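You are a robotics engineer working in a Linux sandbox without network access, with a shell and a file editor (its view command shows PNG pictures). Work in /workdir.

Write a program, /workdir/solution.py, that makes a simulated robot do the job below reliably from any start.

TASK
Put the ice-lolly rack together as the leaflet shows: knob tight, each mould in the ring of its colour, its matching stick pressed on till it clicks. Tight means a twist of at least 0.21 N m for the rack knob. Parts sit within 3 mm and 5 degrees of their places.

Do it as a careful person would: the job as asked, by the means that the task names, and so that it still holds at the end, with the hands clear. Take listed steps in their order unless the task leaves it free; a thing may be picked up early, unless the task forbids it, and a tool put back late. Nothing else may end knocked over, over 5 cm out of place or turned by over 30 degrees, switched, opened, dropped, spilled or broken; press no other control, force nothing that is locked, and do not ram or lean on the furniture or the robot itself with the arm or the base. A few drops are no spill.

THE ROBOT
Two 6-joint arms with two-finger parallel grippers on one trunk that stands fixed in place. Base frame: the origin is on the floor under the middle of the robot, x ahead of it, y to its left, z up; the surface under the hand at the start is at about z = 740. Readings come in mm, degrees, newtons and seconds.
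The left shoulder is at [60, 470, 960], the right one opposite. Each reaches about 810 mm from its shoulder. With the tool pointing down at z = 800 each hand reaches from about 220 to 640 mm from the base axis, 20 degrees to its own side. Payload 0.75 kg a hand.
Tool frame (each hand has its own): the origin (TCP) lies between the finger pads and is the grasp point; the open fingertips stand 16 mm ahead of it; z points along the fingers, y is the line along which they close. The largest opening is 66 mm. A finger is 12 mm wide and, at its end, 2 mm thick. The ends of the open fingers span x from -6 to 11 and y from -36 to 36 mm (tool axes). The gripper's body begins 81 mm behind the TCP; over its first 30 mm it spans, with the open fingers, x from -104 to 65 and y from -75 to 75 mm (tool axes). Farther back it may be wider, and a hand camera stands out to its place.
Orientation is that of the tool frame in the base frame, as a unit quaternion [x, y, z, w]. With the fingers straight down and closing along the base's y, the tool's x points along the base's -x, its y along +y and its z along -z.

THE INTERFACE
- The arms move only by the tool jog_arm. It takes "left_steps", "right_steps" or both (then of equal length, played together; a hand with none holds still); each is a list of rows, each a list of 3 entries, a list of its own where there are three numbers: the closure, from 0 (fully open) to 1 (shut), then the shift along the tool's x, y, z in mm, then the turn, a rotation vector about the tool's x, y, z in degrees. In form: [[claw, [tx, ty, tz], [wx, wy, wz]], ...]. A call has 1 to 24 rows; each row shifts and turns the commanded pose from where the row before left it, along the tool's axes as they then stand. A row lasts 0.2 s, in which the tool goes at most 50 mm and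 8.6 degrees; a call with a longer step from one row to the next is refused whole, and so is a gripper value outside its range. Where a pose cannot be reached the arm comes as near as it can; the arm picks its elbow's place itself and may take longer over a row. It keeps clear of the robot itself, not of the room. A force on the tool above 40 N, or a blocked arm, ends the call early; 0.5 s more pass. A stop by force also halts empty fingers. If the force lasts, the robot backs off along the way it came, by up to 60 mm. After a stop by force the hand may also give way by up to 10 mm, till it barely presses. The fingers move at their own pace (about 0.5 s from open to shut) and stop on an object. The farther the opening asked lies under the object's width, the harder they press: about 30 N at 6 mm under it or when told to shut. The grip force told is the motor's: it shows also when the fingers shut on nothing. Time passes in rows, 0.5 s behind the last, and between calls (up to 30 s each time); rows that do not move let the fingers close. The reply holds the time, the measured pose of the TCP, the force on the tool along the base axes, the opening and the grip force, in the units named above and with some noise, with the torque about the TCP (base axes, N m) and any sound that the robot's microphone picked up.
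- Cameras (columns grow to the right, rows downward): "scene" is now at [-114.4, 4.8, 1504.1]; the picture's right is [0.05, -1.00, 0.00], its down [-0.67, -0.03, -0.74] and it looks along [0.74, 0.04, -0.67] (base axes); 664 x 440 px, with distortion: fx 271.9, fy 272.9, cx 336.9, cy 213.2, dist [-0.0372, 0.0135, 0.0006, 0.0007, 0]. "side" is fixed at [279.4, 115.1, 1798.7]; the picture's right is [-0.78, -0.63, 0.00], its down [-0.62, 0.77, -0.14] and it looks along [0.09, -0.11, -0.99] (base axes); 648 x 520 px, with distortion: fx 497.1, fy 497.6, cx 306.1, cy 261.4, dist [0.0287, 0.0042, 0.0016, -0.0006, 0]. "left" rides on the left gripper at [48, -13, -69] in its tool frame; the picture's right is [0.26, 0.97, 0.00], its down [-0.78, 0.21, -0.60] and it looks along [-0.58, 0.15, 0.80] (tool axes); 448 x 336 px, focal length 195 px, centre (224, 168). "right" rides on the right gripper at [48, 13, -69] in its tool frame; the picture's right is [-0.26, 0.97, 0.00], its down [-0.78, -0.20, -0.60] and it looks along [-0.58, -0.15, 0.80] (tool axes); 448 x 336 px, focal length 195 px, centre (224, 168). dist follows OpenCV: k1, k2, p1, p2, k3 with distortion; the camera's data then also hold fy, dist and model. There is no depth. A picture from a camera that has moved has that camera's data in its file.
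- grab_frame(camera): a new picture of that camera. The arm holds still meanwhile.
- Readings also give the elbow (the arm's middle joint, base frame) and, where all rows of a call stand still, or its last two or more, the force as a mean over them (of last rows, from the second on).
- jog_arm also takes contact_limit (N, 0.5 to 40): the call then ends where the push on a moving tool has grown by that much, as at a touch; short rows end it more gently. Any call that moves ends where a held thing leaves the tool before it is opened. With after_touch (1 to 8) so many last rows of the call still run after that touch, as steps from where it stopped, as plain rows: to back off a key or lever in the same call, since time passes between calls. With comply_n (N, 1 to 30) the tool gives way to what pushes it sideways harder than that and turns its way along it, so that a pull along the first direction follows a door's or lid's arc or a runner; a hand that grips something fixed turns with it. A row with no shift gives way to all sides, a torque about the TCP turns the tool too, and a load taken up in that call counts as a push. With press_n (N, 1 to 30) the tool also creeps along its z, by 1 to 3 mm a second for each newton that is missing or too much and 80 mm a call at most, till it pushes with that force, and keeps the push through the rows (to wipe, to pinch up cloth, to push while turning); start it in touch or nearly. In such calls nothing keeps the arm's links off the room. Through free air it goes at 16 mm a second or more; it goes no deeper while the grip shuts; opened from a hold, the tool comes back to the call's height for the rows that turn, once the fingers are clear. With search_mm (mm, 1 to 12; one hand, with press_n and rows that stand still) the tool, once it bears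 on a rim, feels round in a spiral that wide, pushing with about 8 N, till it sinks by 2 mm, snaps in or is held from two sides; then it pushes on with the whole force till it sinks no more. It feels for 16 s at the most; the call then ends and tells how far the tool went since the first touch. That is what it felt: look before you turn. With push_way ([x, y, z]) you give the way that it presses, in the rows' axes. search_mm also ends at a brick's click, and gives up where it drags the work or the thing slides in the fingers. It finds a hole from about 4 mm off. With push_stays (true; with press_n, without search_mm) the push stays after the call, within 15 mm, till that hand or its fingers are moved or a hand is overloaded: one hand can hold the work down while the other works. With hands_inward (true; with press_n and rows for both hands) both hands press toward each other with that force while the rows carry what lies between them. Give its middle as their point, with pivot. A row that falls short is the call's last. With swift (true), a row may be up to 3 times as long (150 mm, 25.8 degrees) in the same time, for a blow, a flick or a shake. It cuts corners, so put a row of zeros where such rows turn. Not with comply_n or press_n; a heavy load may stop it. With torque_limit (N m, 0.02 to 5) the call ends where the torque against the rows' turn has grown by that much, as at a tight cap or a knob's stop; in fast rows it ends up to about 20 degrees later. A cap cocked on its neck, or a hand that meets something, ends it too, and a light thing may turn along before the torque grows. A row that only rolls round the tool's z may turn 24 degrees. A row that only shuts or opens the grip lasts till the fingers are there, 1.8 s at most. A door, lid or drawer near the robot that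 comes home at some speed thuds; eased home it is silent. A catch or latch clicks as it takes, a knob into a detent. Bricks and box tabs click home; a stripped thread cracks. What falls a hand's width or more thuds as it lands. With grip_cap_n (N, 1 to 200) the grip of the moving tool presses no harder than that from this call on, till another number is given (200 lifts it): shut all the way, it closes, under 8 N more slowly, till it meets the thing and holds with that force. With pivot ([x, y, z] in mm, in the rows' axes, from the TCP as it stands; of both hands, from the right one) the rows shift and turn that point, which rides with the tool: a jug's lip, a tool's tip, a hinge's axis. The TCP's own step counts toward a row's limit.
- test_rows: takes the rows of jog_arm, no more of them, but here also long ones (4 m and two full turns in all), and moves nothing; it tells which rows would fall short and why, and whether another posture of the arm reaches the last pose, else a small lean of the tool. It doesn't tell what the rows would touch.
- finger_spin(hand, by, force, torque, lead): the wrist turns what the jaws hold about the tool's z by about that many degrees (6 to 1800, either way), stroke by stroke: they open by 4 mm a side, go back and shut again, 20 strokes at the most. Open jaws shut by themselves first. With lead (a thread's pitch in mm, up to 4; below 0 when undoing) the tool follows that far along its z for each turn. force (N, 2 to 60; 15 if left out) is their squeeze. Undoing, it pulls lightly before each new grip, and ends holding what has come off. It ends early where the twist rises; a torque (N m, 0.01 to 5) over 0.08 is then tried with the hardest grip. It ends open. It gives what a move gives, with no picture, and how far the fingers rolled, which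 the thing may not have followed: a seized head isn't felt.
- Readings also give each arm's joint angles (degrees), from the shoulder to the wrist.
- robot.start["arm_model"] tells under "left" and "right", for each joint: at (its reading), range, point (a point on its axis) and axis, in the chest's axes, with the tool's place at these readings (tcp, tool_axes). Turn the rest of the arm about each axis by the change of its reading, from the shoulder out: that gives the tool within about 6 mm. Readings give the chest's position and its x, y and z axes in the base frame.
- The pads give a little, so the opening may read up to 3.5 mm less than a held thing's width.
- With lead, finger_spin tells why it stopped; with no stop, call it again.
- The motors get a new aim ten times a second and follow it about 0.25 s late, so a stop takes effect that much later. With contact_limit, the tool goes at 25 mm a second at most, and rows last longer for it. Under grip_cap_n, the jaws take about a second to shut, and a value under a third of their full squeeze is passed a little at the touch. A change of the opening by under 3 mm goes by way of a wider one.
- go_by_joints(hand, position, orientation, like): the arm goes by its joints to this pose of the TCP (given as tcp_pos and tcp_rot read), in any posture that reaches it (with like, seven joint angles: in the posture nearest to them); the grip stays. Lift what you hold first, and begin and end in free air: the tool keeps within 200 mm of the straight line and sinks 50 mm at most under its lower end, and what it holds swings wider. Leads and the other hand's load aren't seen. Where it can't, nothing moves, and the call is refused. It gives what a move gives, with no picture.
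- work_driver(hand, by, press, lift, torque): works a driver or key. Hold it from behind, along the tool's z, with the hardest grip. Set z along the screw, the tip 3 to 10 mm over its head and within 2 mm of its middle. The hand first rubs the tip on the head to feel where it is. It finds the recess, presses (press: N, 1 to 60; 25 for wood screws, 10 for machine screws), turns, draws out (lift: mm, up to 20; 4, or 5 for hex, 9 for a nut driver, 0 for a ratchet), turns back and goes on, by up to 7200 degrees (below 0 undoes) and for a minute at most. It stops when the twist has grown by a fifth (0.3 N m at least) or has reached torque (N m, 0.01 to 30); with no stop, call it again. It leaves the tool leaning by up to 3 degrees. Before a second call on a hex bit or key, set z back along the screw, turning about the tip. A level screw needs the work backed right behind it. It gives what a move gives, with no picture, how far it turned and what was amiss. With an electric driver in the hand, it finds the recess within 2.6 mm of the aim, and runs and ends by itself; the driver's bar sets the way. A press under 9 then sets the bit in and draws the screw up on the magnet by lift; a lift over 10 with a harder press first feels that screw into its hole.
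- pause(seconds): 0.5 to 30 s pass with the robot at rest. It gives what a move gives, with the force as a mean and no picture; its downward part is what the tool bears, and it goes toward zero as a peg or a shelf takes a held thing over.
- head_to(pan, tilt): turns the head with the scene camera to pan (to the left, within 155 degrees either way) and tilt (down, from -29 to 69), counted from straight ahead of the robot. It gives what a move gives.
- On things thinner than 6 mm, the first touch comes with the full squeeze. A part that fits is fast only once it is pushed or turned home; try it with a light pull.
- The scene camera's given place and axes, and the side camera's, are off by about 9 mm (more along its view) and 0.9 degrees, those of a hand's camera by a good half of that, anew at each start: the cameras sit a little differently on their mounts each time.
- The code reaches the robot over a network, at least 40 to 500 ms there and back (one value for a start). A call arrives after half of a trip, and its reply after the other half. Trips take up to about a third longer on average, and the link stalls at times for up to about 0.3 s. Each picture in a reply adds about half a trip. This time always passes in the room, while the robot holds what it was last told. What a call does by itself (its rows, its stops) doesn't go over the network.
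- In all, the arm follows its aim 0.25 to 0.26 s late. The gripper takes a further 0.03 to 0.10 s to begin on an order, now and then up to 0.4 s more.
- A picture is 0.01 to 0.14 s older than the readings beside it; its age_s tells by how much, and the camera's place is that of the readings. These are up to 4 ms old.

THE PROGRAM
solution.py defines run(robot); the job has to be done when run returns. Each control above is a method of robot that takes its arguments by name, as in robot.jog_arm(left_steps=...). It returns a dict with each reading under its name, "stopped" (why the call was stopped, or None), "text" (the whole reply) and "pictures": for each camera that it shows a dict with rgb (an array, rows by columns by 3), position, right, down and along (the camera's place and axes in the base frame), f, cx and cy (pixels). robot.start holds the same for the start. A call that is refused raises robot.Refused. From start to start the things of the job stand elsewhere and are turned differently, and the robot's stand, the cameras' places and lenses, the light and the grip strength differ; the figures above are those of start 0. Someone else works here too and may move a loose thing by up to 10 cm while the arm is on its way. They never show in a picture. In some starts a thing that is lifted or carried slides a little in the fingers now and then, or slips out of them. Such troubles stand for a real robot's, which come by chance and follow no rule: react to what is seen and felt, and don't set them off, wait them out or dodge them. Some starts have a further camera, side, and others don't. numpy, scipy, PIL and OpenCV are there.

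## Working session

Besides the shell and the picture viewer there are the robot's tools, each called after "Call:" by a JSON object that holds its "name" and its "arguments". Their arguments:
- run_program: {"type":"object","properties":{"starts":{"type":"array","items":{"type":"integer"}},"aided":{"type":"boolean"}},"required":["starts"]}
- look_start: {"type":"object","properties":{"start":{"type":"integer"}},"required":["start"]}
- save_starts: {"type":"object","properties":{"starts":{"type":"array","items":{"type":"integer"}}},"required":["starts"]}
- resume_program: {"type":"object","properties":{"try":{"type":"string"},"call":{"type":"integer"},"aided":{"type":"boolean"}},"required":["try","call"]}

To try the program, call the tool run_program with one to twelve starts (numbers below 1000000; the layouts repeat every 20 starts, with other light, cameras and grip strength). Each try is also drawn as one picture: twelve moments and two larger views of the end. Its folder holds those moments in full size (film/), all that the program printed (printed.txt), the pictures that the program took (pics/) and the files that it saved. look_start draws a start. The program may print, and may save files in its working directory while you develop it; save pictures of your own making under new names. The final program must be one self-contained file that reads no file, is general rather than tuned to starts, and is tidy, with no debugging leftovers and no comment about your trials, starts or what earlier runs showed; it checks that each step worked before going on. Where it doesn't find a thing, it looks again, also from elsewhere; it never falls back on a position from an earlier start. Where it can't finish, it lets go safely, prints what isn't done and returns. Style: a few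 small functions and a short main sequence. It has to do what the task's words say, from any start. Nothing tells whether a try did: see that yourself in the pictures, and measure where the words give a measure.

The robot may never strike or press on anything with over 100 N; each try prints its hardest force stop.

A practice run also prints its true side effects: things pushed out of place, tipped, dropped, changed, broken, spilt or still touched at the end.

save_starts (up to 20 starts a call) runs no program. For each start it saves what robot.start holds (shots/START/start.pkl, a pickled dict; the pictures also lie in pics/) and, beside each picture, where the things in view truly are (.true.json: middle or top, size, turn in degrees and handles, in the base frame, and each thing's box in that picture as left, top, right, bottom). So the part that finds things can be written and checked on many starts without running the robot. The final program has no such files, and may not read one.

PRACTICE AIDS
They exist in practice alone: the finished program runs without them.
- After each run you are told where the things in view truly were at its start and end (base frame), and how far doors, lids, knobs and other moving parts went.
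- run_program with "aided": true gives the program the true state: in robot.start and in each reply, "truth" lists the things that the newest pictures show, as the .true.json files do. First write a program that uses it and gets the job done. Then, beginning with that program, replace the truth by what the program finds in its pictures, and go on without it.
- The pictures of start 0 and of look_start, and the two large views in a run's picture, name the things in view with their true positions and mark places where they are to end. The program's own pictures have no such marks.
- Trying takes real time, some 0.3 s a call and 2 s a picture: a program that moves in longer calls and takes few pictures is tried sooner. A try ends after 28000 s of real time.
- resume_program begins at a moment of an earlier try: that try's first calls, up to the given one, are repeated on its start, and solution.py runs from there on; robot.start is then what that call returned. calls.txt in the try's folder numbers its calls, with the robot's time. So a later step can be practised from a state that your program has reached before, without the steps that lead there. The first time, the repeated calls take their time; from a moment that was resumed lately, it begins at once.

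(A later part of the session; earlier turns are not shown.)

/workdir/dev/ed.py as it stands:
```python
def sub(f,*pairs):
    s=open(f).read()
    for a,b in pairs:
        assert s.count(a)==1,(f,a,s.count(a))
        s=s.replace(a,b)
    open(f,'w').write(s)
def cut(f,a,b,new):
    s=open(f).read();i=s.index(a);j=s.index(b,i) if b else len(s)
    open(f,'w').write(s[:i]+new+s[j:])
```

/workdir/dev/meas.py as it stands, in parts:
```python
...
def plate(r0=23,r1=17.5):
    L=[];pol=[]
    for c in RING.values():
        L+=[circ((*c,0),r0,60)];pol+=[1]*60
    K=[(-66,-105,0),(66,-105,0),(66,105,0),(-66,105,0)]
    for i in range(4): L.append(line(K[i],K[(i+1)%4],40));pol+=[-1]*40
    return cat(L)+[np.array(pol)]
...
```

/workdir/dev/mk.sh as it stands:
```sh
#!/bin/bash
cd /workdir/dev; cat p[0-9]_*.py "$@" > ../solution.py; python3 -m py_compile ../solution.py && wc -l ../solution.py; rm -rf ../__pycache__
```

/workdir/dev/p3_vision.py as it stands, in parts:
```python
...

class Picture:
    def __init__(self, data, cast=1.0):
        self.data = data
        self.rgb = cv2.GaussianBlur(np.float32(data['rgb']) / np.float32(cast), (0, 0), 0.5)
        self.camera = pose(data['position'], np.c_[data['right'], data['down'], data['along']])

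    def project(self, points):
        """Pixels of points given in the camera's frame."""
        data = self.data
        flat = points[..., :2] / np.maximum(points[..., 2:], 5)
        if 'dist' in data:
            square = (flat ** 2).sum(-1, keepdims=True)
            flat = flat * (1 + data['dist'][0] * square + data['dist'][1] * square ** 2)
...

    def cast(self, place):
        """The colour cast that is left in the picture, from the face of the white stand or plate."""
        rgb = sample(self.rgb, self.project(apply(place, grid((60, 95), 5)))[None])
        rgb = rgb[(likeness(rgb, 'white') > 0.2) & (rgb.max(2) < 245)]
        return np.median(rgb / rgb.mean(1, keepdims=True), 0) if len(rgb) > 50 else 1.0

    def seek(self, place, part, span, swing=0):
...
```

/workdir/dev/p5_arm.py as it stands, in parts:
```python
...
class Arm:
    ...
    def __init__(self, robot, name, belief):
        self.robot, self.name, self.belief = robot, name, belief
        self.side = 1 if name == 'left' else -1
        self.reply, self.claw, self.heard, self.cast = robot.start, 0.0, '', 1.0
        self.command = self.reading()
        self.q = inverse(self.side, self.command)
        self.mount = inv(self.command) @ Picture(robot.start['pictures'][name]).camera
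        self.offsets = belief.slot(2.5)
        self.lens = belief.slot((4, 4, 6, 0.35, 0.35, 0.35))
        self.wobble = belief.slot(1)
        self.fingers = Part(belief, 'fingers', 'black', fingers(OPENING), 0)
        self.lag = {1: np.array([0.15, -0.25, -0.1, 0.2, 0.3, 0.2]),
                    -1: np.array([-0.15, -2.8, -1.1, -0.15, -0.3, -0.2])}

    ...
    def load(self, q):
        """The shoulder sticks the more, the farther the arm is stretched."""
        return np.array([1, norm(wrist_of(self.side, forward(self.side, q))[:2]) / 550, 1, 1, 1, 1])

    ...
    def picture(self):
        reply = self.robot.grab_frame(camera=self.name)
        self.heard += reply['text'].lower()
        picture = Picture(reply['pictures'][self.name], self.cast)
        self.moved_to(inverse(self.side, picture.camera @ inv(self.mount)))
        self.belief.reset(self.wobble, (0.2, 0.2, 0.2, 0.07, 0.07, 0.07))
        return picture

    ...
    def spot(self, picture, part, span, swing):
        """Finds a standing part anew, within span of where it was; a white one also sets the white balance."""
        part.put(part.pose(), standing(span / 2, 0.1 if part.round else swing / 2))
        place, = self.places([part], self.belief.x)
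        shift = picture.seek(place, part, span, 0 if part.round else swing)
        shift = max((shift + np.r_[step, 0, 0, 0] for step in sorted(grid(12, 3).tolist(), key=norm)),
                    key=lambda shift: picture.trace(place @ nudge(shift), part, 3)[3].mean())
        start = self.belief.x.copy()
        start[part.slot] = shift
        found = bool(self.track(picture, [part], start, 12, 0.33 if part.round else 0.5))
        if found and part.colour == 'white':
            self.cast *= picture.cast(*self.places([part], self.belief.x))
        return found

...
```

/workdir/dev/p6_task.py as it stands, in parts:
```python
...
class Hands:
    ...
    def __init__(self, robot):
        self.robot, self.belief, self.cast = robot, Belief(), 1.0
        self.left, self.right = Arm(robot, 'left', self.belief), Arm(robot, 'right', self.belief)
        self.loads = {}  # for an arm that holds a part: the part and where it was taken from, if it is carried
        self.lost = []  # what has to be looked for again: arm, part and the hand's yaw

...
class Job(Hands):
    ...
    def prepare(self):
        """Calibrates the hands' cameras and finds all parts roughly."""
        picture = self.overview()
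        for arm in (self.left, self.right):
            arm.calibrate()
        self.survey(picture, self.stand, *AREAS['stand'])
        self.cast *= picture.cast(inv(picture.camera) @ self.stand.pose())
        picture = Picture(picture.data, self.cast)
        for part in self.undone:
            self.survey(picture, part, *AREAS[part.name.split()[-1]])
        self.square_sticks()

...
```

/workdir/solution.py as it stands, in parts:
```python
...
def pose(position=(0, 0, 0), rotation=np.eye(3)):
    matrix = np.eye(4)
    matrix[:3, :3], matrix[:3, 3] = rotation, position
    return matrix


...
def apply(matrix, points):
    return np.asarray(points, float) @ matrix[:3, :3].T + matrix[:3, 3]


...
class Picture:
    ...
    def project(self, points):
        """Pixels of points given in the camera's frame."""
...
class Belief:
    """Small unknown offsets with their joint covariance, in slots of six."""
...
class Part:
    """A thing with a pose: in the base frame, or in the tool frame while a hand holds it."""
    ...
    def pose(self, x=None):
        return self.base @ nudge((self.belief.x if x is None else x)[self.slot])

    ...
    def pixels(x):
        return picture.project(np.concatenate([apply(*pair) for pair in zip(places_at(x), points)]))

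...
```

View /workdir/dev/m1.png

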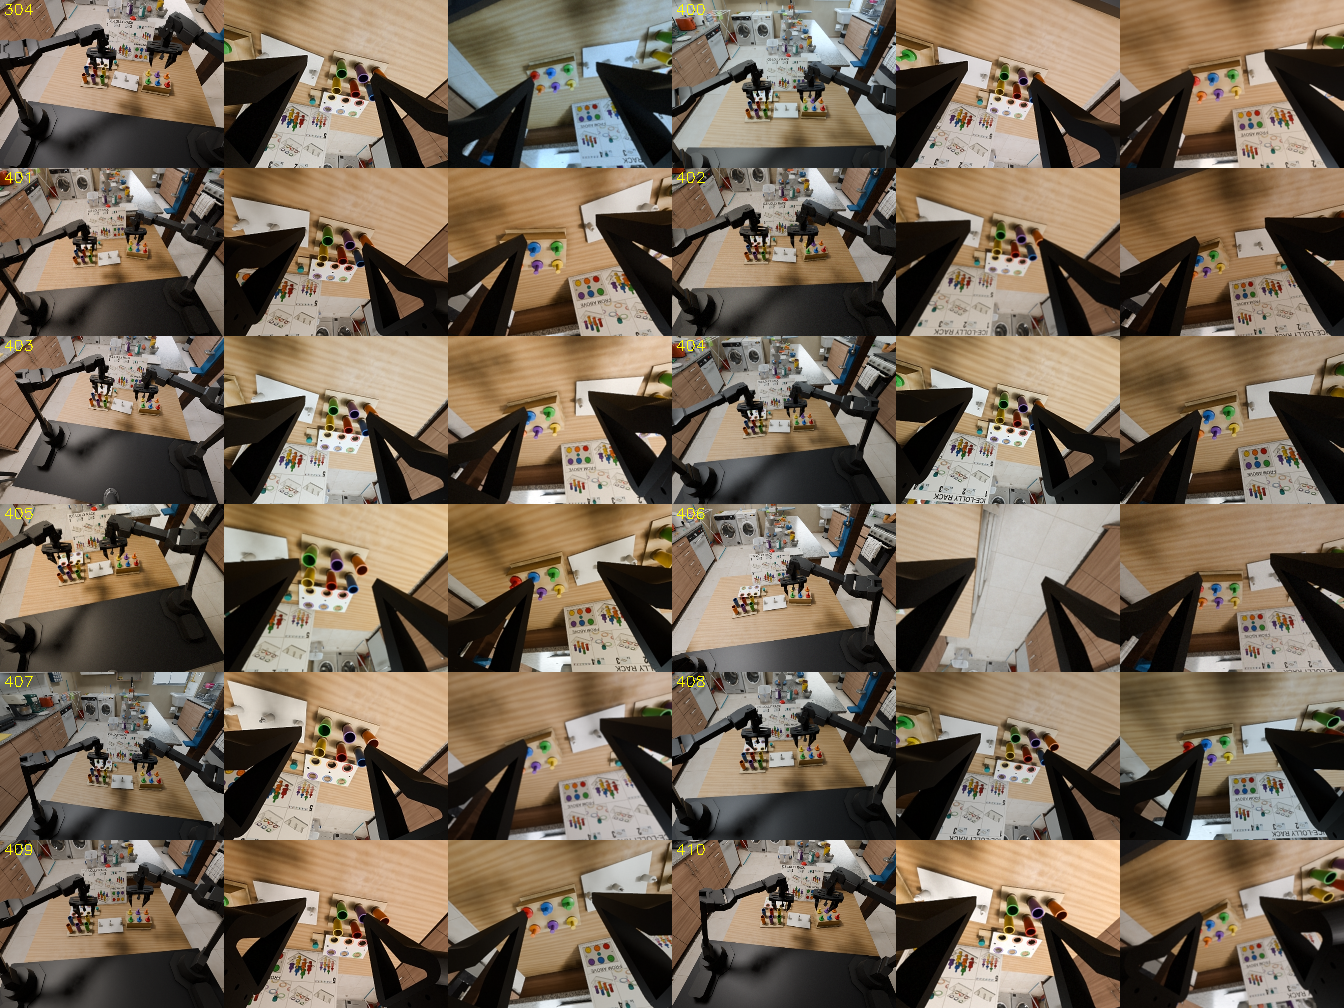

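```bash
cd /workdir; cat dev/dbg.py; cat dev/k7.py; ls -d runs/0{20,24,28,29,30,31}_* | tr '\n' ' '; ls runs/031_start304/pics | head -24 | tr '\n' ' '
```

```text
# ================= development only
import pickle as _pk, os as _os
np.set_printoptions(precision=1,suppress=True,linewidth=200)
_LOG=open('log.txt','w');_N=[0];_REC=[];_TRUTH={};_DYN=[]
def log(*a): print(f'[{_N[0]}]',*a,file=_LOG,flush=True)
class _Robot:
    def __init__(s,r): s._r=r;s.start=r.start;s.Refused=r.Refused
    def __getattr__(s,n):
        f=getattr(s._r,n)
        def g(**k):
            _N[0]+=1
            o=f(**k)
            ex=[l for l in o['text'].split('\n') if not l.startswith(('left_','right_','chest','head ','head:','head,','clock','left joints allow','right joints allow','truth','stops so far'))]
            op={a:b for a,b in k.items() if 'steps' not in a and a not in('position','orientation','like','push_way','hand','pan','tilt')}
            h='right' if 'right_steps' in k or k.get('hand')=='right' else 'left'
            if n!='grab_frame' and (ex or o['stopped'] or op): log('!',n,op,ex,o.get(h+'_tcp_pos'),'F',o.get(h+'_wrist_force'),'T',o.get(h+'_ft_torque'),'w',o.get(h+'_grip_width'),'q6',o.get(h+'_joint angles',[0])[-1],'t',o['clock'])
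            if n=='grab_frame':
                if 'heard' in o['text']: log('! grab_frame',[l for l in ex if 'heard' in l])
                d=o['pictures'][k['camera']];cv2.imwrite(f'r{_N[0]:03d}.png',np.ascontiguousarray(d['rgb'][...,::-1]))
                _pk.dump({a:b for a,b in d.items() if a!='rgb'},open(f'c{_N[0]:03d}.pkl','wb'))
            t=o.get('truth')
            if t:
                for a in (t['things'] if isinstance(t,dict) else t): _TRUTH[a['name']]=a
                _pk.dump(t,open(f't{_N[0]:03d}.pkl','wb'))
            return o
        return g
def _dots(im,u,s,col,r=14):
    for v in (u+.5)*s-.5:
        if np.abs(v).max()<1e4: cv2.circle(im,(int(v[0]*16),int(v[1]*16)),r,col,-1,cv2.LINE_AA,4)
_fit=fit_outlines
def fit_outlines(belief,picture,free,parts,place_of,start,reach):
    if len(belief.x)==6: return _fit(belief,picture,free,parts,place_of,start,reach)
    b0=place_of(belief.x)
    x,cov,sh=_fit(belief,picture,free,parts,place_of,start,reach)
    im=cv2.resize(np.ascontiguousarray(picture.data['rgb'][...,::-1]),None,fx=1.5,fy=1.5,interpolation=cv2.INTER_CUBIC)
    pl=place_of(x)
    for t,p in zip(parts,pl):
        o,e,n,g,v=picture.trace(p,t,2);u=picture.project(apply(p,o));_dots(im,u[g],1.5,(0,255,0));_dots(im,u[~g],1.5,(0,0,255))
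    k=0
    while _os.path.exists(f'o{_N[0]:03d}_{k}.jpg'): k+=1
    cv2.imwrite(f'o{_N[0]:03d}_{k}.jpg',im)
    _REC.append(dict(n=_N[0],k=k,data={a:b for a,b in picture.data.items() if a!='rgb'},parts=[(t.name,t.colour,t.held,p,q) for t,p,q in zip(parts,b0,pl)],shares=sh))
    log('fit',*[f'{t.name}{"*" if t.held else ""} {s:.2f} d{(inv(a)@b)[:3,3]} at{t.pose(x)[:3,3]}{turn_of(t.pose(x)[:3,:3]) if not t.round else t.pose(x)[:3,2]*57.3};' for t,s,a,b in zip(parts,sh,b0,pl)])
    return x,cov,sh
def _after(cls,name,fn):
    old=getattr(cls,name)
    def new(s,*a,**k):
        r=old(s,*a,**k);fn(s,r,*a,**k);return r
    new.__name__=name;setattr(cls,name,new)
def _m(s,r,*g,**k):
    t=s.tool();log(s.name[0],'move',g[-1][:3,3],'push%g'%k['push'] if k.get('push') else '','err',t[:3,3]-g[-1][:3,3],turn_of(t[:3,:3]@g[-1][:3,:3].T),'F',s.reply[s.name+'_wrist_force'],'w',s.width(),'t',s.reply['clock'])
    _DYN.append((_N[0],s.side,s.q,inverse(s.side,s.command),s.reply[s.name+'_wrist_force'],s.reply[s.name+'_ft_torque'],k.get('push',0)))
_after(Arm,'move',_m)
_after(Arm,'grip',lambda s,r,w:log(s.name[0],'grip',w,s.width(),s.reply[s.name+'_grip_force'],s.tool()[:3,3]))
_after(Arm,'twist',lambda s,r:log('twist',round(r,2),'F',s.reply[s.name+'_wrist_force'],s.q[5].round(1)))
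_after(Job,'stands_upright',lambda s,r,a,p:(log('UPRIGHT',r,p.name,(inv(s.seat(p))@p.pose())[:3,3]),tr(p.name.replace(' ',' lolly '))))
_after(Job,'read_rings',lambda s,r:log('RINGS',s.rings))
_after(Hands,'sink',lambda s,r,a,p,seat,d:(log('SINK',p.name,'h %.1f'%r,'CAUGHT' if r>max(d,0)+4.5 else ''),tr(p.name.replace(' ',' lolly '))))
_after(Job,'press',lambda s,r,p,seat,f:log('PRESS',p.name,r,'h %.1f'%s.height(s.right,p,seat),'yaws',[_TRUTH.get(p.colour+' lolly '+k,{}).get('yaw') for k in('stick','mould')]))
_after(Job,'rock',lambda s,r,p,seat,m:(log('ROCK',p.name,m,'h %.1f'%s.height(s.right,p,seat)),tr(p.colour+' lolly')))
Arm.__getstate__=lambda s:{k:v for k,v in s.__dict__.items() if k not in('robot',)}
def _parts(j): return [j.stand,j.plate,j.knob,*j.moulds.values(),*j.sticks.values()]
def checkpoint(job):
    st=dict(n=_N[0],x=job.belief.x,cov=job.belief.cov,used=job.belief.used,parts={p.name:{k:v for k,v in p.__dict__.items() if k not in('belief','shape')} for p in _parts(job)},
        arms=[{k:v for k,v in a.__dict__.items() if k not in('robot','belief','reply','heard','fingers')} for a in(job.left,job.right)],
        replies=[{k:v for k,v in a.reply.items() if k not in('pictures','truth')} for a in(job.left,job.right)],rings=job.rings,cast=job.cast,inserted=[p.name for p in job.inserted],undone=[p.name for p in job.undone],start=job.robot.start0,
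        loads={a.name:(p.name,s) for a,(p,s) in job.loads.items()})
    _pk.dump(st,open(f'ck{_N[0]:03d}.pkl','wb'));_pk.dump(_REC,open('rec.pkl','wb'));_pk.dump(_DYN,open('dyn.pkl','wb'))
def restore(robot,f):
    st=_pk.load(open(f,'rb'));robot.start=robot.start0=st['start'];job=Job(robot);_N[0]=st['n']
    job.belief.x[:]=st['x'];job.belief.cov[:]=st['cov'];job.belief.used=st['used'];job.rings=st['rings']
    job.cast=st['cast'];job.inserted={p for p in _parts(job) if p.name in st['inserted']};job.undone=[p for p in _parts(job) if p.name in st['undone']]
    for p in _parts(job): p.__dict__.update(st['parts'][p.name])
    for a,d,r in zip((job.left,job.right),st['arms'],st['replies']): a.__dict__.update(d);a.reply=r
    for a,(n,s) in st['loads'].items(): job.loads[getattr(job,a)]=[p for p in _parts(job) if p.name==n][0],s
    return job
def tr(*names):
    for n in names:
        for k,t in _TRUTH.items():
            if n in k: log('TRUTH',k,t['centre'],t['yaw'],t['tilt'])
_att=Hands.attempt
def _a(s,step,*a):
    def st(*a):
        checkpoint(s);log('=== STEP',step.__name__,*[getattr(v,'name',v) for v in a])
        try: step(*a)
        except Exception as e: log('TROUBLE',repr(e));checkpoint(s);raise
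    st.__name__=step.__name__
    r=_att(s,st,*a);tr(*([a[0]+' lolly '] if a and isinstance(a[0],str) else [] if a else ['stand','rack plate','knob']));return r
Hands.attempt=_a
_run=run
def run(robot):
    r=_Robot(robot);r.start0={k:v for k,v in robot.start.items() if k!='truth'}
    try: _run(r)
    except Exception:
        import traceback;log(traceback.format_exc());print(traceback.format_exc()[-120:])
    finally: _pk.dump(_REC,open('rec.pkl','wb'));_pk.dump(_DYN,open('dyn.pkl','wb'));log('END')
import sys,glob,pickle,cv2,numpy as np
sys.path.insert(0,'/workdir')
import solution as S
for d in sorted(glob.glob('../runs/029_start10[1-3]')):
    try: data=pickle.load(open(d+'/c004.pkl','rb'))
    except Exception as e: print(d,e);continue
    data['rgb']=cv2.imread(d+'/r004.png')[...,::-1].copy()
    t=pickle.load(open(d+'/t004.pkl','rb'));t=t['things'] if isinstance(t,dict) else t
    T={a['name']:a for a in t}
    class J(S.Job):
        def __init__(s):
            s.belief=S.Belief();s.cast=1.0
            s.stand=S.Part(s.belief,'stand','white',S.STAND,S.BASE_TOP);s.plate=S.Part(s.belief,'plate','white',S.PLATE,773);s.knob=S.Part(s.belief,'knob','teal',S.KNOB,786)
            s.moulds={c:S.Part(s.belief,c+' mould',c,S.MOULD,830) for c in S.COLOURS};s.sticks={c:S.Part(s.belief,c+' stick',c,S.STICK,852) for c in S.COLOURS}
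            class A:
                def calibrate(s):pass
            s.left=s.right=A();s.undone=[s.plate,s.knob,*s.moulds.values(),*s.sticks.values()]
        def overview(s): return S.Picture(data,1.0)
    j=J();j.prepare()
    o=[]
    for k,P in(('mould',j.moulds),('stick',j.sticks)):
        ty=(T['red lolly '+k]['yaw'])%360-180
        e=np.array([P[c].pose()[:2,3]-T[c+' lolly '+k]['centre'][:2] for c in S.COLOURS])
        o.append('%s true %5.1f err %5.1f spread %4.1f'%(k,ty,S.yaw_of(P['red'].pose())-ty,np.abs(e-np.median(e,0)).max()))
    print(d[8:],*o,sep=' | ')
runs/020_start11 runs/020_start13 runs/020_start14 runs/020_start15 runs/020_start16 runs/020_start17 runs/020_start18 runs/020_start19 runs/020_start20 runs/020_start26 runs/020_start28 runs/020_start9 runs/024_start21 runs/024_start22 runs/024_start23 runs/024_start24 runs/024_start25 runs/024_start29 runs/024_start30 runs/024_start32 runs/024_start36 runs/024_start38 runs/024_start46 runs/024_start47 runs/028_start40 runs/028_start41 runs/028_start42 runs/028_start43 runs/028_start44 runs/028_start45 runs/028_start48 runs/028_start49 runs/028_start51 runs/028_start53 runs/028_start55 runs/028_start66 runs/029_start101 runs/029_start102 runs/029_start103 runs/029_start104 runs/029_start106 runs/029_start107 runs/029_start110 runs/029_start111 runs/029_start113 runs/029_start115 runs/029_start117 runs/029_start119 runs/030_start200 runs/030_start205 runs/030_start208 runs/030_start209 runs/030_start212 runs/030_start214 runs/030_start216 runs/030_start218 runs/030_start221 runs/030_start223 runs/030_start226 runs/030_start230 runs/031_start302 runs/031_start304 runs/031_start307 runs/031_start311 runs/031_start313 runs/031_start315 runs/031_start317 runs/031_start319 000_left.json 000_left.png 000_right.json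 000_right.png 000_scene.json 000_scene.png 000_side.json 000_side.png 004_scene.json 004_scene.png 006_left.json 006_left.png 008_left.json 008_left.png 012_right.json 012_right.png 014_right.json 014_right.png 018_left.json 018_left.png 020_left.json 020_left.png 023_left.json 023_left.png 
```

```bash
cd /workdir/dev; cat > k16.py <<'E'
import sys,glob,pickle,cv2,numpy as np,json,os
np.set_printoptions(precision=2,suppress=True,linewidth=200)
def rough(rgb,q=95):
    rgb=np.float32(rgb[::3,::3]).reshape(-1,3)
    rgb=rgb[rgb.max(1)<250]
    rgb=rgb[rgb[:,2]>=np.percentile(rgb[:,2],q)]
    return np.median(rgb/rgb.mean(1,keepdims=True),0)
def lg(c): 
    c=np.broadcast_to(c,3);return np.array([np.log(c[2]/c[0]),np.log(c[1]/np.sqrt(c[0]*c[2]))])
E=[]
for d in sorted(glob.glob('../runs/02[89]_start*')):
    cks=sorted(glob.glob(d+'/ck*.pkl'),key=lambda f:int(os.path.basename(f)[2:-4]))
    st=pickle.load(open(cks[-1],'rb'))
    true=[st['cast'],st['arms'][0]['cast'],st['arms'][1]['cast']]
    fs=[sorted(glob.glob(d+f'/pics/*_{c}.png'),key=lambda f:int(os.path.basename(f).split('_')[0])) for c in('scene','left','right')]
    ims=[fs[0][1],fs[1][3],fs[2][3]]
    row=[]
    for f,t in zip(ims,true):
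        im=cv2.imread(f)[...,::-1]
        row.append([lg(t),lg(rough(im,90))-lg(t),lg(rough(im,97))-lg(t)])
    E.append(row);print(d[8:],*[np.r_[tuple(r)] for r in row])
E=np.array(E);print(np.abs(E).max(0));print(E.mean(0))
for f in('004_scene','018_left','473_right'):
    im=cv2.imread('../runs/031_start304/pics/'+f+'.png')[...,::-1];print(f,rough(im,90),rough(im,97),lg(rough(im,97)))
E
python3 k16.py
```

```text
028_start40 [ 0.03  0.01 -0.04 -0.    0.   -0.  ] [-0.05  0.01  0.   -0.    0.01 -0.  ] [-0.08 -0.   -0.01  0.    0.01 -0.  ]
028_start41 [-0.06  0.03 -0.03 -0.    0.03 -0.  ] [-0.03  0.01  0.   -0.    0.01 -0.  ] [-0.02  0.01 -0.01  0.    0.01 -0.  ]
028_start42 [-0.03 -0.01 -0.04 -0.    0.01 -0.  ] [-0.08  0.01  0.   -0.    0.01 -0.  ] [ 0.01 -0.01 -0.01 -0.    0.01 -0.  ]
028_start43 [-0.06  0.01 -0.03 -0.    0.02 -0.  ] [-0.01  0.02  0.01 -0.    0.01 -0.  ] [-0.07  0.   -0.01  0.    0.01 -0.  ]
028_start44 [-0.01  0.01 -0.04  0.    0.    0.  ] [ 0.06  0.01  0.   -0.    0.   -0.  ] [-0.02 -0.   -0.01  0.   -0.01  0.  ]
028_start45 [-0.04 -0.   -0.04  0.    0.01  0.  ] [-0.03  0.    0.   -0.    0.   -0.  ] [ 0.02  0.01 -0.01 -0.    0.   -0.  ]
028_start48 [-0.03 -0.   -0.04 -0.    0.02 -0.  ] [-0.04  0.01  0.   -0.    0.01 -0.  ] [-0.07  0.   -0.    0.    0.02 -0.  ]
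028_start49 [-0.    0.01 -0.03  0.    0.    0.  ] [ 0.  0.  0. -0.  0. -0.] [ 0.    0.01 -0.01  0.    0.   -0.  ]
028_start51 [-0.02  0.   -0.03 -0.    0.02  0.  ] [-0.05 -0.01  0.   -0.    0.   -0.  ] [-0.04 -0.   -0.01  0.    0.01 -0.  ]
028_start53 [-0.03  0.01  0.   -0.    0.02 -0.  ] [-0.08 -0.01  0.   -0.    0.   -0.  ] [-0.05 -0.   -0.01  0.    0.    0.  ]
028_start55 [-0.03  0.01 -0.04 -0.    0.04 -0.  ] [-0.16  0.01  0.01 -0.    0.01 -0.  ] [-0.03 -0.   -0.01  0.    0.01 -0.  ]
028_start66 [-0.06  0.   -0.04  0.    0.01 -0.  ] [-0.02  0.01  0.   -0.    0.   -0.  ] [ 0.01 -0.   -0.01  0.    0.   -0.  ]
029_start101 [ 0.03  0.01 -0.05  0.    0.02 -0.  ] [-0.07  0.01  0.   -0.    0.01 -0.  ] [-0.03  0.02 -0.01  0.    0.   -0.  ]
029_start102 [-0.12 -0.   -0.   -0.    0.05 -0.  ] [-0.03  0.01  0.   -0.    0.01 -0.  ] [-0.02  0.   -0.01  0.    0.01 -0.  ]
029_start103 [-0.02 -0.01 -0.04 -0.    0.    0.  ] [-0.07 -0.    0.   -0.    0.   -0.  ] [-0.01 -0.   -0.01  0.    0.    0.  ]
029_start104 [-0.14 -0.   -0.04 -0.    0.03 -0.  ] [-0.06  0.01  0.   -0.    0.   -0.  ] [-0.08  0.01 -0.01 -0.    0.01 -0.  ]
029_start106 [-0.06  0.01 -0.01 -0.    0.04 -0.  ] [ 0.03  0.01  0.   -0.    0.01 -0.  ] [-0.06  0.   -0.01  0.    0.01 -0.  ]
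029_start107 [-0.06 -0.   -0.02 -0.    0.03 -0.  ] [ 0.07  0.01  0.   -0.    0.   -0.  ] [-0.03  0.01 -0.01 -0.    0.   -0.  ]
029_start110 [-0.02 -0.01 -0.03 -0.    0.02 -0.  ] [-0.07 -0.   -0.   -0.    0.   -0.  ] [-0.05 -0.01 -0.01  0.    0.   -0.  ]
029_start111 [-0.04  0.   -0.03  0.    0.01  0.  ] [-0.01 -0.   -0.   -0.   -0.01 -0.  ] [-0.06 -0.02 -0.    0.    0.   -0.  ]
029_start113 [ 0.07  0.02 -0.02 -0.    0.02 -0.  ] [-0.07 -0.    0.   -0.    0.   -0.  ] [-0.05 -0.01 -0.01 -0.    0.01 -0.  ]
029_start115 [-0.02 -0.   -0.02  0.    0.03 -0.  ] [-0.04  0.01  0.   -0.    0.01 -0.  ] [ 0.08  0.01 -0.01  0.    0.   -0.  ]
029_start117 [-0.06  0.   -0.04 -0.    0.01 -0.  ] [-0.24 -0.03  0.   -0.    0.01 -0.  ] [-0.03  0.01 -0.01  0.    0.01 -0.  ]
029_start119 [ 0.03  0.01 -0.03  0.    0.03 -0.  ] [-0.05 -0.    0.   -0.    0.   -0.  ] [ 0.03  0.01 -0.01  0.    0.   -0.  ]
[[[0.14 0.03]
  [0.05 0.  ]
  [0.05 0.  ]]

 [[0.24 0.03]
  [0.01 0.  ]
  [0.01 0.  ]]

 [[0.08 0.02]
  [0.01 0.  ]
  [0.02 0.  ]]]
[[[-0.03  0.  ]
  [-0.03 -0.  ]
  [ 0.02 -0.  ]]

 [[-0.05  0.  ]
  [ 0.   -0.  ]
  [ 0.   -0.  ]]

 [[-0.03  0.  ]
  [-0.01  0.  ]
  [ 0.01 -0.  ]]]
004_scene [1.05 0.99 0.96] [1.03 0.99 0.98] [-0.05 -0.01]
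018_left [1.01 1.   0.99] [1.01 1.   0.99] [-0.02  0.01]
473_right [0.89 1.02 1.1 ] [0.85 1.01 1.14] [0.3  0.03]
```

```bash
cd /workdir/dev; cat > k17.py <<'E'
import sys,glob,pickle,cv2,numpy as np,json,os
np.set_printoptions(precision=2,suppress=True,linewidth=200)
def rough(rgb,q=96):
    rgb=np.float32(rgb)
    rgb=rgb[rgb[...,2]>=np.percentile(rgb[...,2],q)]
    return np.median(rgb/rgb.mean(1,keepdims=True),0)
def lg(c): 
    c=np.broadcast_to(c,3);return np.log(c[2]/c[0])
E=[]
for d in sorted(glob.glob('../runs/02[89]_start*')):
    cks=sorted(glob.glob(d+'/ck*.pkl'),key=lambda f:int(os.path.basename(f)[2:-4]))
    st=pickle.load(open(cks[-1],'rb'))
    true=[st['cast'],st['arms'][0]['cast'],st['arms'][1]['cast']]
    fs=[sorted(glob.glob(d+f'/pics/*_{c}.png'),key=lambda f:int(os.path.basename(f).split('_')[0])) for c in('scene','left','right')]
    row=[]
    for f,t in zip([fs[0][1],fs[1][3],fs[2][3],fs[1][1],fs[2][1]],true+true[1:]):
        im=cv2.imread(f)[...,::-1]
        r=[]
        for b in(-.4,0,.4):
            for g in(1,1.3):
                k=np.exp([-b/2,0,b/2])
                r.append(lg(rough(np.clip(im*k*g,0,255)))-lg(t*k))
        row.append(r)
    E.append(row)
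E=np.array(E);print(E.min(0));print(E.max(0))
for f in('004_scene','018_left','473_right','012_right'):
    im=cv2.imread('../runs/031_start304/pics/'+f+'.png')[...,::-1];print(f,rough(im),lg(rough(im)))
E
python3 k17.py
```

```text
[[-0.    0.03 -0.   -0.05 -0.17 -0.37]
 [ 0.    0.11 -0.   -0.07 -0.07 -0.29]
 [-0.    0.01 -0.01 -0.08 -0.1  -0.33]
 [-0.06  0.02 -0.06 -0.06 -0.06 -0.28]
 [-0.05  0.02 -0.05 -0.08 -0.13 -0.27]]
[[ 0.23  0.43  0.04  0.11  0.03 -0.04]
 [ 0.15  0.42  0.01  0.16  0.01 -0.03]
 [ 0.13  0.39  0.01  0.07  0.01 -0.01]
 [ 0.01  0.27 -0.03  0.06 -0.03 -0.06]
 [ 0.15  0.42  0.03  0.06  0.02  0.01]]
004_scene [1.03 0.99 0.98] -0.05258901
018_left [1.01 1.   0.99] -0.015721474
473_right [0.85 1.03 1.12] 0.27495757
012_right [0.84 1.02 1.14] 0.29984912
```

```bash
cd /workdir/dev; python3 - <<'E'
from ed import sub
sub('p3_vision.py',
("""class Picture:
    def __init__(self, data, cast=1.0):
        self.data = data
        self.rgb = cv2.GaussianBlur(np.float32(data['rgb']) / np.float32(cast), (0, 0), 0.5)
""","""def chroma(pixels):
    return np.median(pixels / pixels.mean(1, keepdims=True), 0)


class Picture:
    \"\"\"A white-balanced picture. Till the camera's colour cast is known, what is brightest in blue counts as white.\"\"\"

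    def __init__(self, data, cast=None):
        self.data, rgb = data, np.float32(data['rgb'])
        self.cast = chroma(rgb[rgb[..., 2] >= np.percentile(rgb[..., 2], 96)]) if cast is None else cast
        self.rgb = cv2.GaussianBlur(rgb / self.cast, (0, 0), 0.5)
"""),
("""    def cast(self, place):
        \"\"\"The colour cast that is left in the picture, from the face of the white stand or plate.\"\"\"
""","""    def cast_at(self, place):
        \"\"\"The camera's colour cast, from the face of the white stand or plate.\"\"\"
"""),
("""(rgb.max(2) < 245)]
        return np.median(rgb / rgb.mean(1, keepdims=True), 0) if len(rgb) > 50 else 1.0
""","""((rgb * self.cast).max(2) < 245)]
        return self.cast * chroma(rgb) if len(rgb) > 50 else self.cast
"""))
sub('p5_arm.py',("robot.start, 0.0, '', 1.0","robot.start, 0.0, '', None"),
("self.cast *= picture.cast(*self","self.cast = picture.cast_at(*self"))
sub('p6_task.py',("robot, Belief(), 1.0","robot, Belief(), None"),
("self.cast *= picture.cast(inv","self.cast = picture.cast_at(inv"))
E
./mk.sh; awk 'length>120' ../solution.py
cat > k18.py <<'E'
import sys,glob,pickle,cv2,numpy as np
sys.path.insert(0,'/workdir');sys.dont_write_bytecode=True
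import solution as S
np.set_printoptions(precision=2,suppress=True,linewidth=200)
for d in sorted(glob.glob('../runs/029_start1*'))[int(sys.argv[1])::2]:
  try: data=pickle.load(open(d+'/c004.pkl','rb'))
  except Exception as e: print(d,e);continue
  im=cv2.imread(d+'/r004.png')[...,::-1].copy()
  t=pickle.load(open(d+'/t004.pkl','rb'));t=t['things'] if isinstance(t,dict) else t
  T={a['name']:a for a in t}
  o=[]
  for b in (-.35,0,.35):
    data['rgb']=np.clip(im*np.exp([-b/2,0,b/2]),0,255).astype(np.uint8)
    class J(S.Job):
        def __init__(s):
            s.belief=S.Belief();s.cast=None
            s.stand=S.Part(s.belief,'stand','white',S.STAND,S.BASE_TOP);s.plate=S.Part(s.belief,'plate','white',S.PLATE,773);s.knob=S.Part(s.belief,'knob','teal',S.KNOB,786)
            s.moulds={c:S.Part(s.belief,c+' mould',c,S.MOULD,830) for c in S.COLOURS};s.sticks={c:S.Part(s.belief,c+' stick',c,S.STICK,852) for c in S.COLOURS}
            class A:
                def calibrate(s):pass
            s.left=s.right=A();s.undone=[s.plate,s.knob,*s.moulds.values(),*s.sticks.values()]
        def overview(s): return S.Picture(data,s.cast)
    j=J();j.prepare()
    tn=lambda p:[k for k in T if p.name.replace(' ',' lolly ') in k][0]
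    e=np.array([p.pose()[:2,3]-T[tn(p)]['centre'][:2] for p in [j.stand]+j.undone])
    m=np.median(e,0);e=np.linalg.norm(e-m,axis=1)
    o.append('%s worst %3.0f %-12s'%(j.cast,e.max(),([j.stand]+j.undone)[e.argmax()].name))
  print(d[8:],*o,sep=' | ',flush=True)
E
(python3 k18.py 0 > /tmp/a.txt 2>&1 & python3 k18.py 1 > /tmp/b.txt 2>&1; wait); cat /tmp/a.txt /tmp/b.txt
```

```text
1080 ../solution.py
029_start101 | [1.16 1.   0.84] worst  37 blue mould   | [0.98 1.   1.01] worst  37 blue mould   | [0.81 0.99 1.19] worst  37 blue mould  
029_start103 | [1.19 0.99 0.83] worst  28 blue mould   | [1.01 0.99 0.99] worst  28 blue mould   | [0.84 0.99 1.17] worst  28 blue mould  
029_start106 | [1.25 1.   0.77] worst  55 blue mould   | [1.03 1.01 0.97] worst  62 blue mould   | [0.85 1.   1.14] worst  62 blue mould  
029_start110 | [1.19 0.99 0.82] worst  40 blue mould   | [1.01 0.99 0.99] worst  40 blue mould   | [0.84 0.99 1.17] worst  42 blue mould  
029_start113 | [1.14 1.01 0.85] worst  40 blue mould   | [0.96 1.01 1.03] worst  40 blue mould   | [0.8  1.   1.19] worst  34 blue mould  
029_start117 | [1.25 0.99 0.77] worst  35 blue mould   | [1.03 1.   0.97] worst  42 blue mould   | [0.86 1.   1.14] worst  42 blue mould  
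029_start102 | [1.25 0.99 0.78] worst  41 blue mould   | [1.06 1.   0.94] worst  41 blue mould   | [0.89 1.   1.12] worst  41 blue mould  
029_start104 | [1.29 0.99 0.74] worst  39 blue mould   | [1.07 1.   0.93] worst  38 blue mould   | [0.9 1.  1.1] worst  38 blue mould  
029_start107 | [1.21 0.99 0.8 ] worst  41 blue mould   | [1.03 1.   0.97] worst  41 blue mould   | [0.86 0.99 1.15] worst  41 blue mould  
029_start111 | [1.2  0.99 0.81] worst  37 blue mould   | [1.02 1.   0.98] worst  33 blue mould   | [0.85 1.   1.16] worst  33 blue mould  
029_start115 | [1.19 0.99 0.82] worst  42 blue mould   | [1.01 1.   0.99] worst  42 blue mould   | [0.84 0.99 1.17] worst  42 blue mould  
029_start119 | [1.16 1.   0.84] worst  30 blue mould   | [0.98 1.01 1.01] worst  30 blue mould   | [0.81 1.   1.19] worst  30 blue mould  
```

```bash
cd /workdir/dev; cat > k19.py <<'E'
import sys,glob,pickle,cv2,numpy as np
sys.path.insert(0,'/workdir');sys.dont_write_bytecode=True
import solution as S
np.set_printoptions(precision=0,suppress=True,linewidth=200)
tiles=[]
for d in sorted(glob.glob('../runs/029_start1*'))[:6]:
    data=pickle.load(open(d+'/c004.pkl','rb'))
    data['rgb']=im=cv2.imread(d+'/r004.png')[...,::-1].copy()
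    t=pickle.load(open(d+'/t004.pkl','rb'));t=t['things'] if isinstance(t,dict) else t
    T={a['name']:a for a in t}
    class J(S.Job):
        def __init__(s):
            s.belief=S.Belief();s.cast=None
            s.stand=S.Part(s.belief,'stand','white',S.STAND,S.BASE_TOP);s.plate=S.Part(s.belief,'plate','white',S.PLATE,773);s.knob=S.Part(s.belief,'knob','teal',S.KNOB,786)
            s.moulds={c:S.Part(s.belief,c+' mould',c,S.MOULD,830) for c in S.COLOURS};s.sticks={c:S.Part(s.belief,c+' stick',c,S.STICK,852) for c in S.COLOURS}
            class A:
                def calibrate(s):pass
            s.left=s.right=A();s.undone=[s.plate,s.knob,*s.moulds.values(),*s.sticks.values()]
        def overview(s): return S.Picture(data,s.cast)
    j=J();j.prepare()
    tn=lambda p:[k for k in T if p.name.replace(' ',' lolly ') in k][0]
    print(d[8:],*[p.pose()[:2,3]-T[tn(p)]['centre'][:2] for p in j.moulds.values()])
    P=S.Picture(data,j.cast);c=P.project(S.apply(S.inv(P.camera),np.array([p.pose()[:3,3] for p in j.moulds.values()])))
    m=c.mean(0).astype(int);x0,y0=m[0]-50,m[1]-45
    crop=cv2.resize(im[y0:y0+90,x0:x0+100,::-1],None,fx=4,fy=4,interpolation=cv2.INTER_CUBIC)
    u=((c[4]-(x0,y0)+.5)*4).astype(int);cv2.circle(crop,tuple(map(int,u)),4,(255,255,0),-1);tiles.append(crop)
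cv2.imwrite('m2.png',np.vstack([np.hstack(tiles[:3]),np.hstack(tiles[3:])]))
E
python3 k19.py
```

```text
029_start101 [27.  7.] [-2. -6.] [-3. -4.] [ 7. -1.] [33. 12.] [13.  1.]
029_start102 [15.  8.] [-9. -3.] [-8.  0.] [-1.  2.] [29. 16.] [7. 4.]
029_start103 [ 9. 13.] [-2.  6.] [0. 8.] [4. 8.] [27. 21.] [13. 13.]
029_start104 [41. 22.] [14. 14.] [18. 11.] [22. 13.] [49. 30.] [30. 18.]
029_start106 [26. 14.] [0. 0.] [-6. -1.] [1. 2.] [50. 28.] [18. 10.]
029_start107 [15. 22.] [ 1. 18.] [ 0. 14.] [ 7. 17.] [36. 36.] [13. 22.]
```

View /workdir/dev/m2.png

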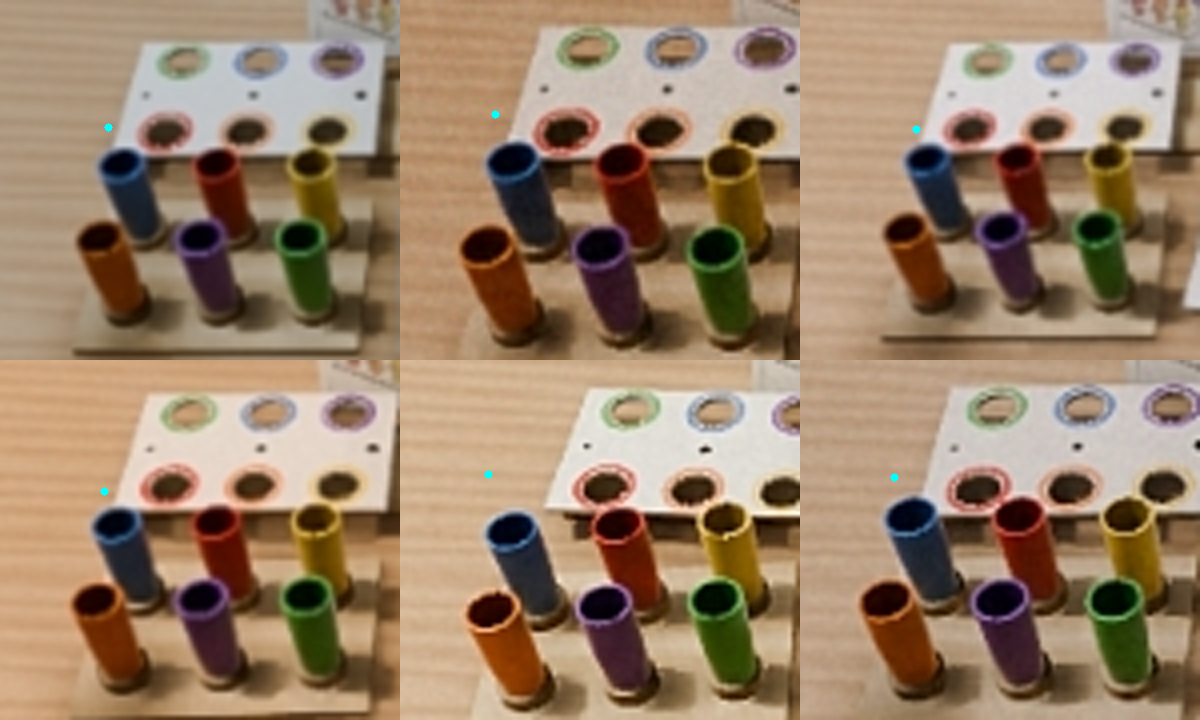

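```bash
cd /workdir; rm -rf __pycache__; cp solution.py dev/final_v2.txt; md5sum solution.py
```

```text
297ff06eaca698855a854e0b6b66b845  solution.py
```

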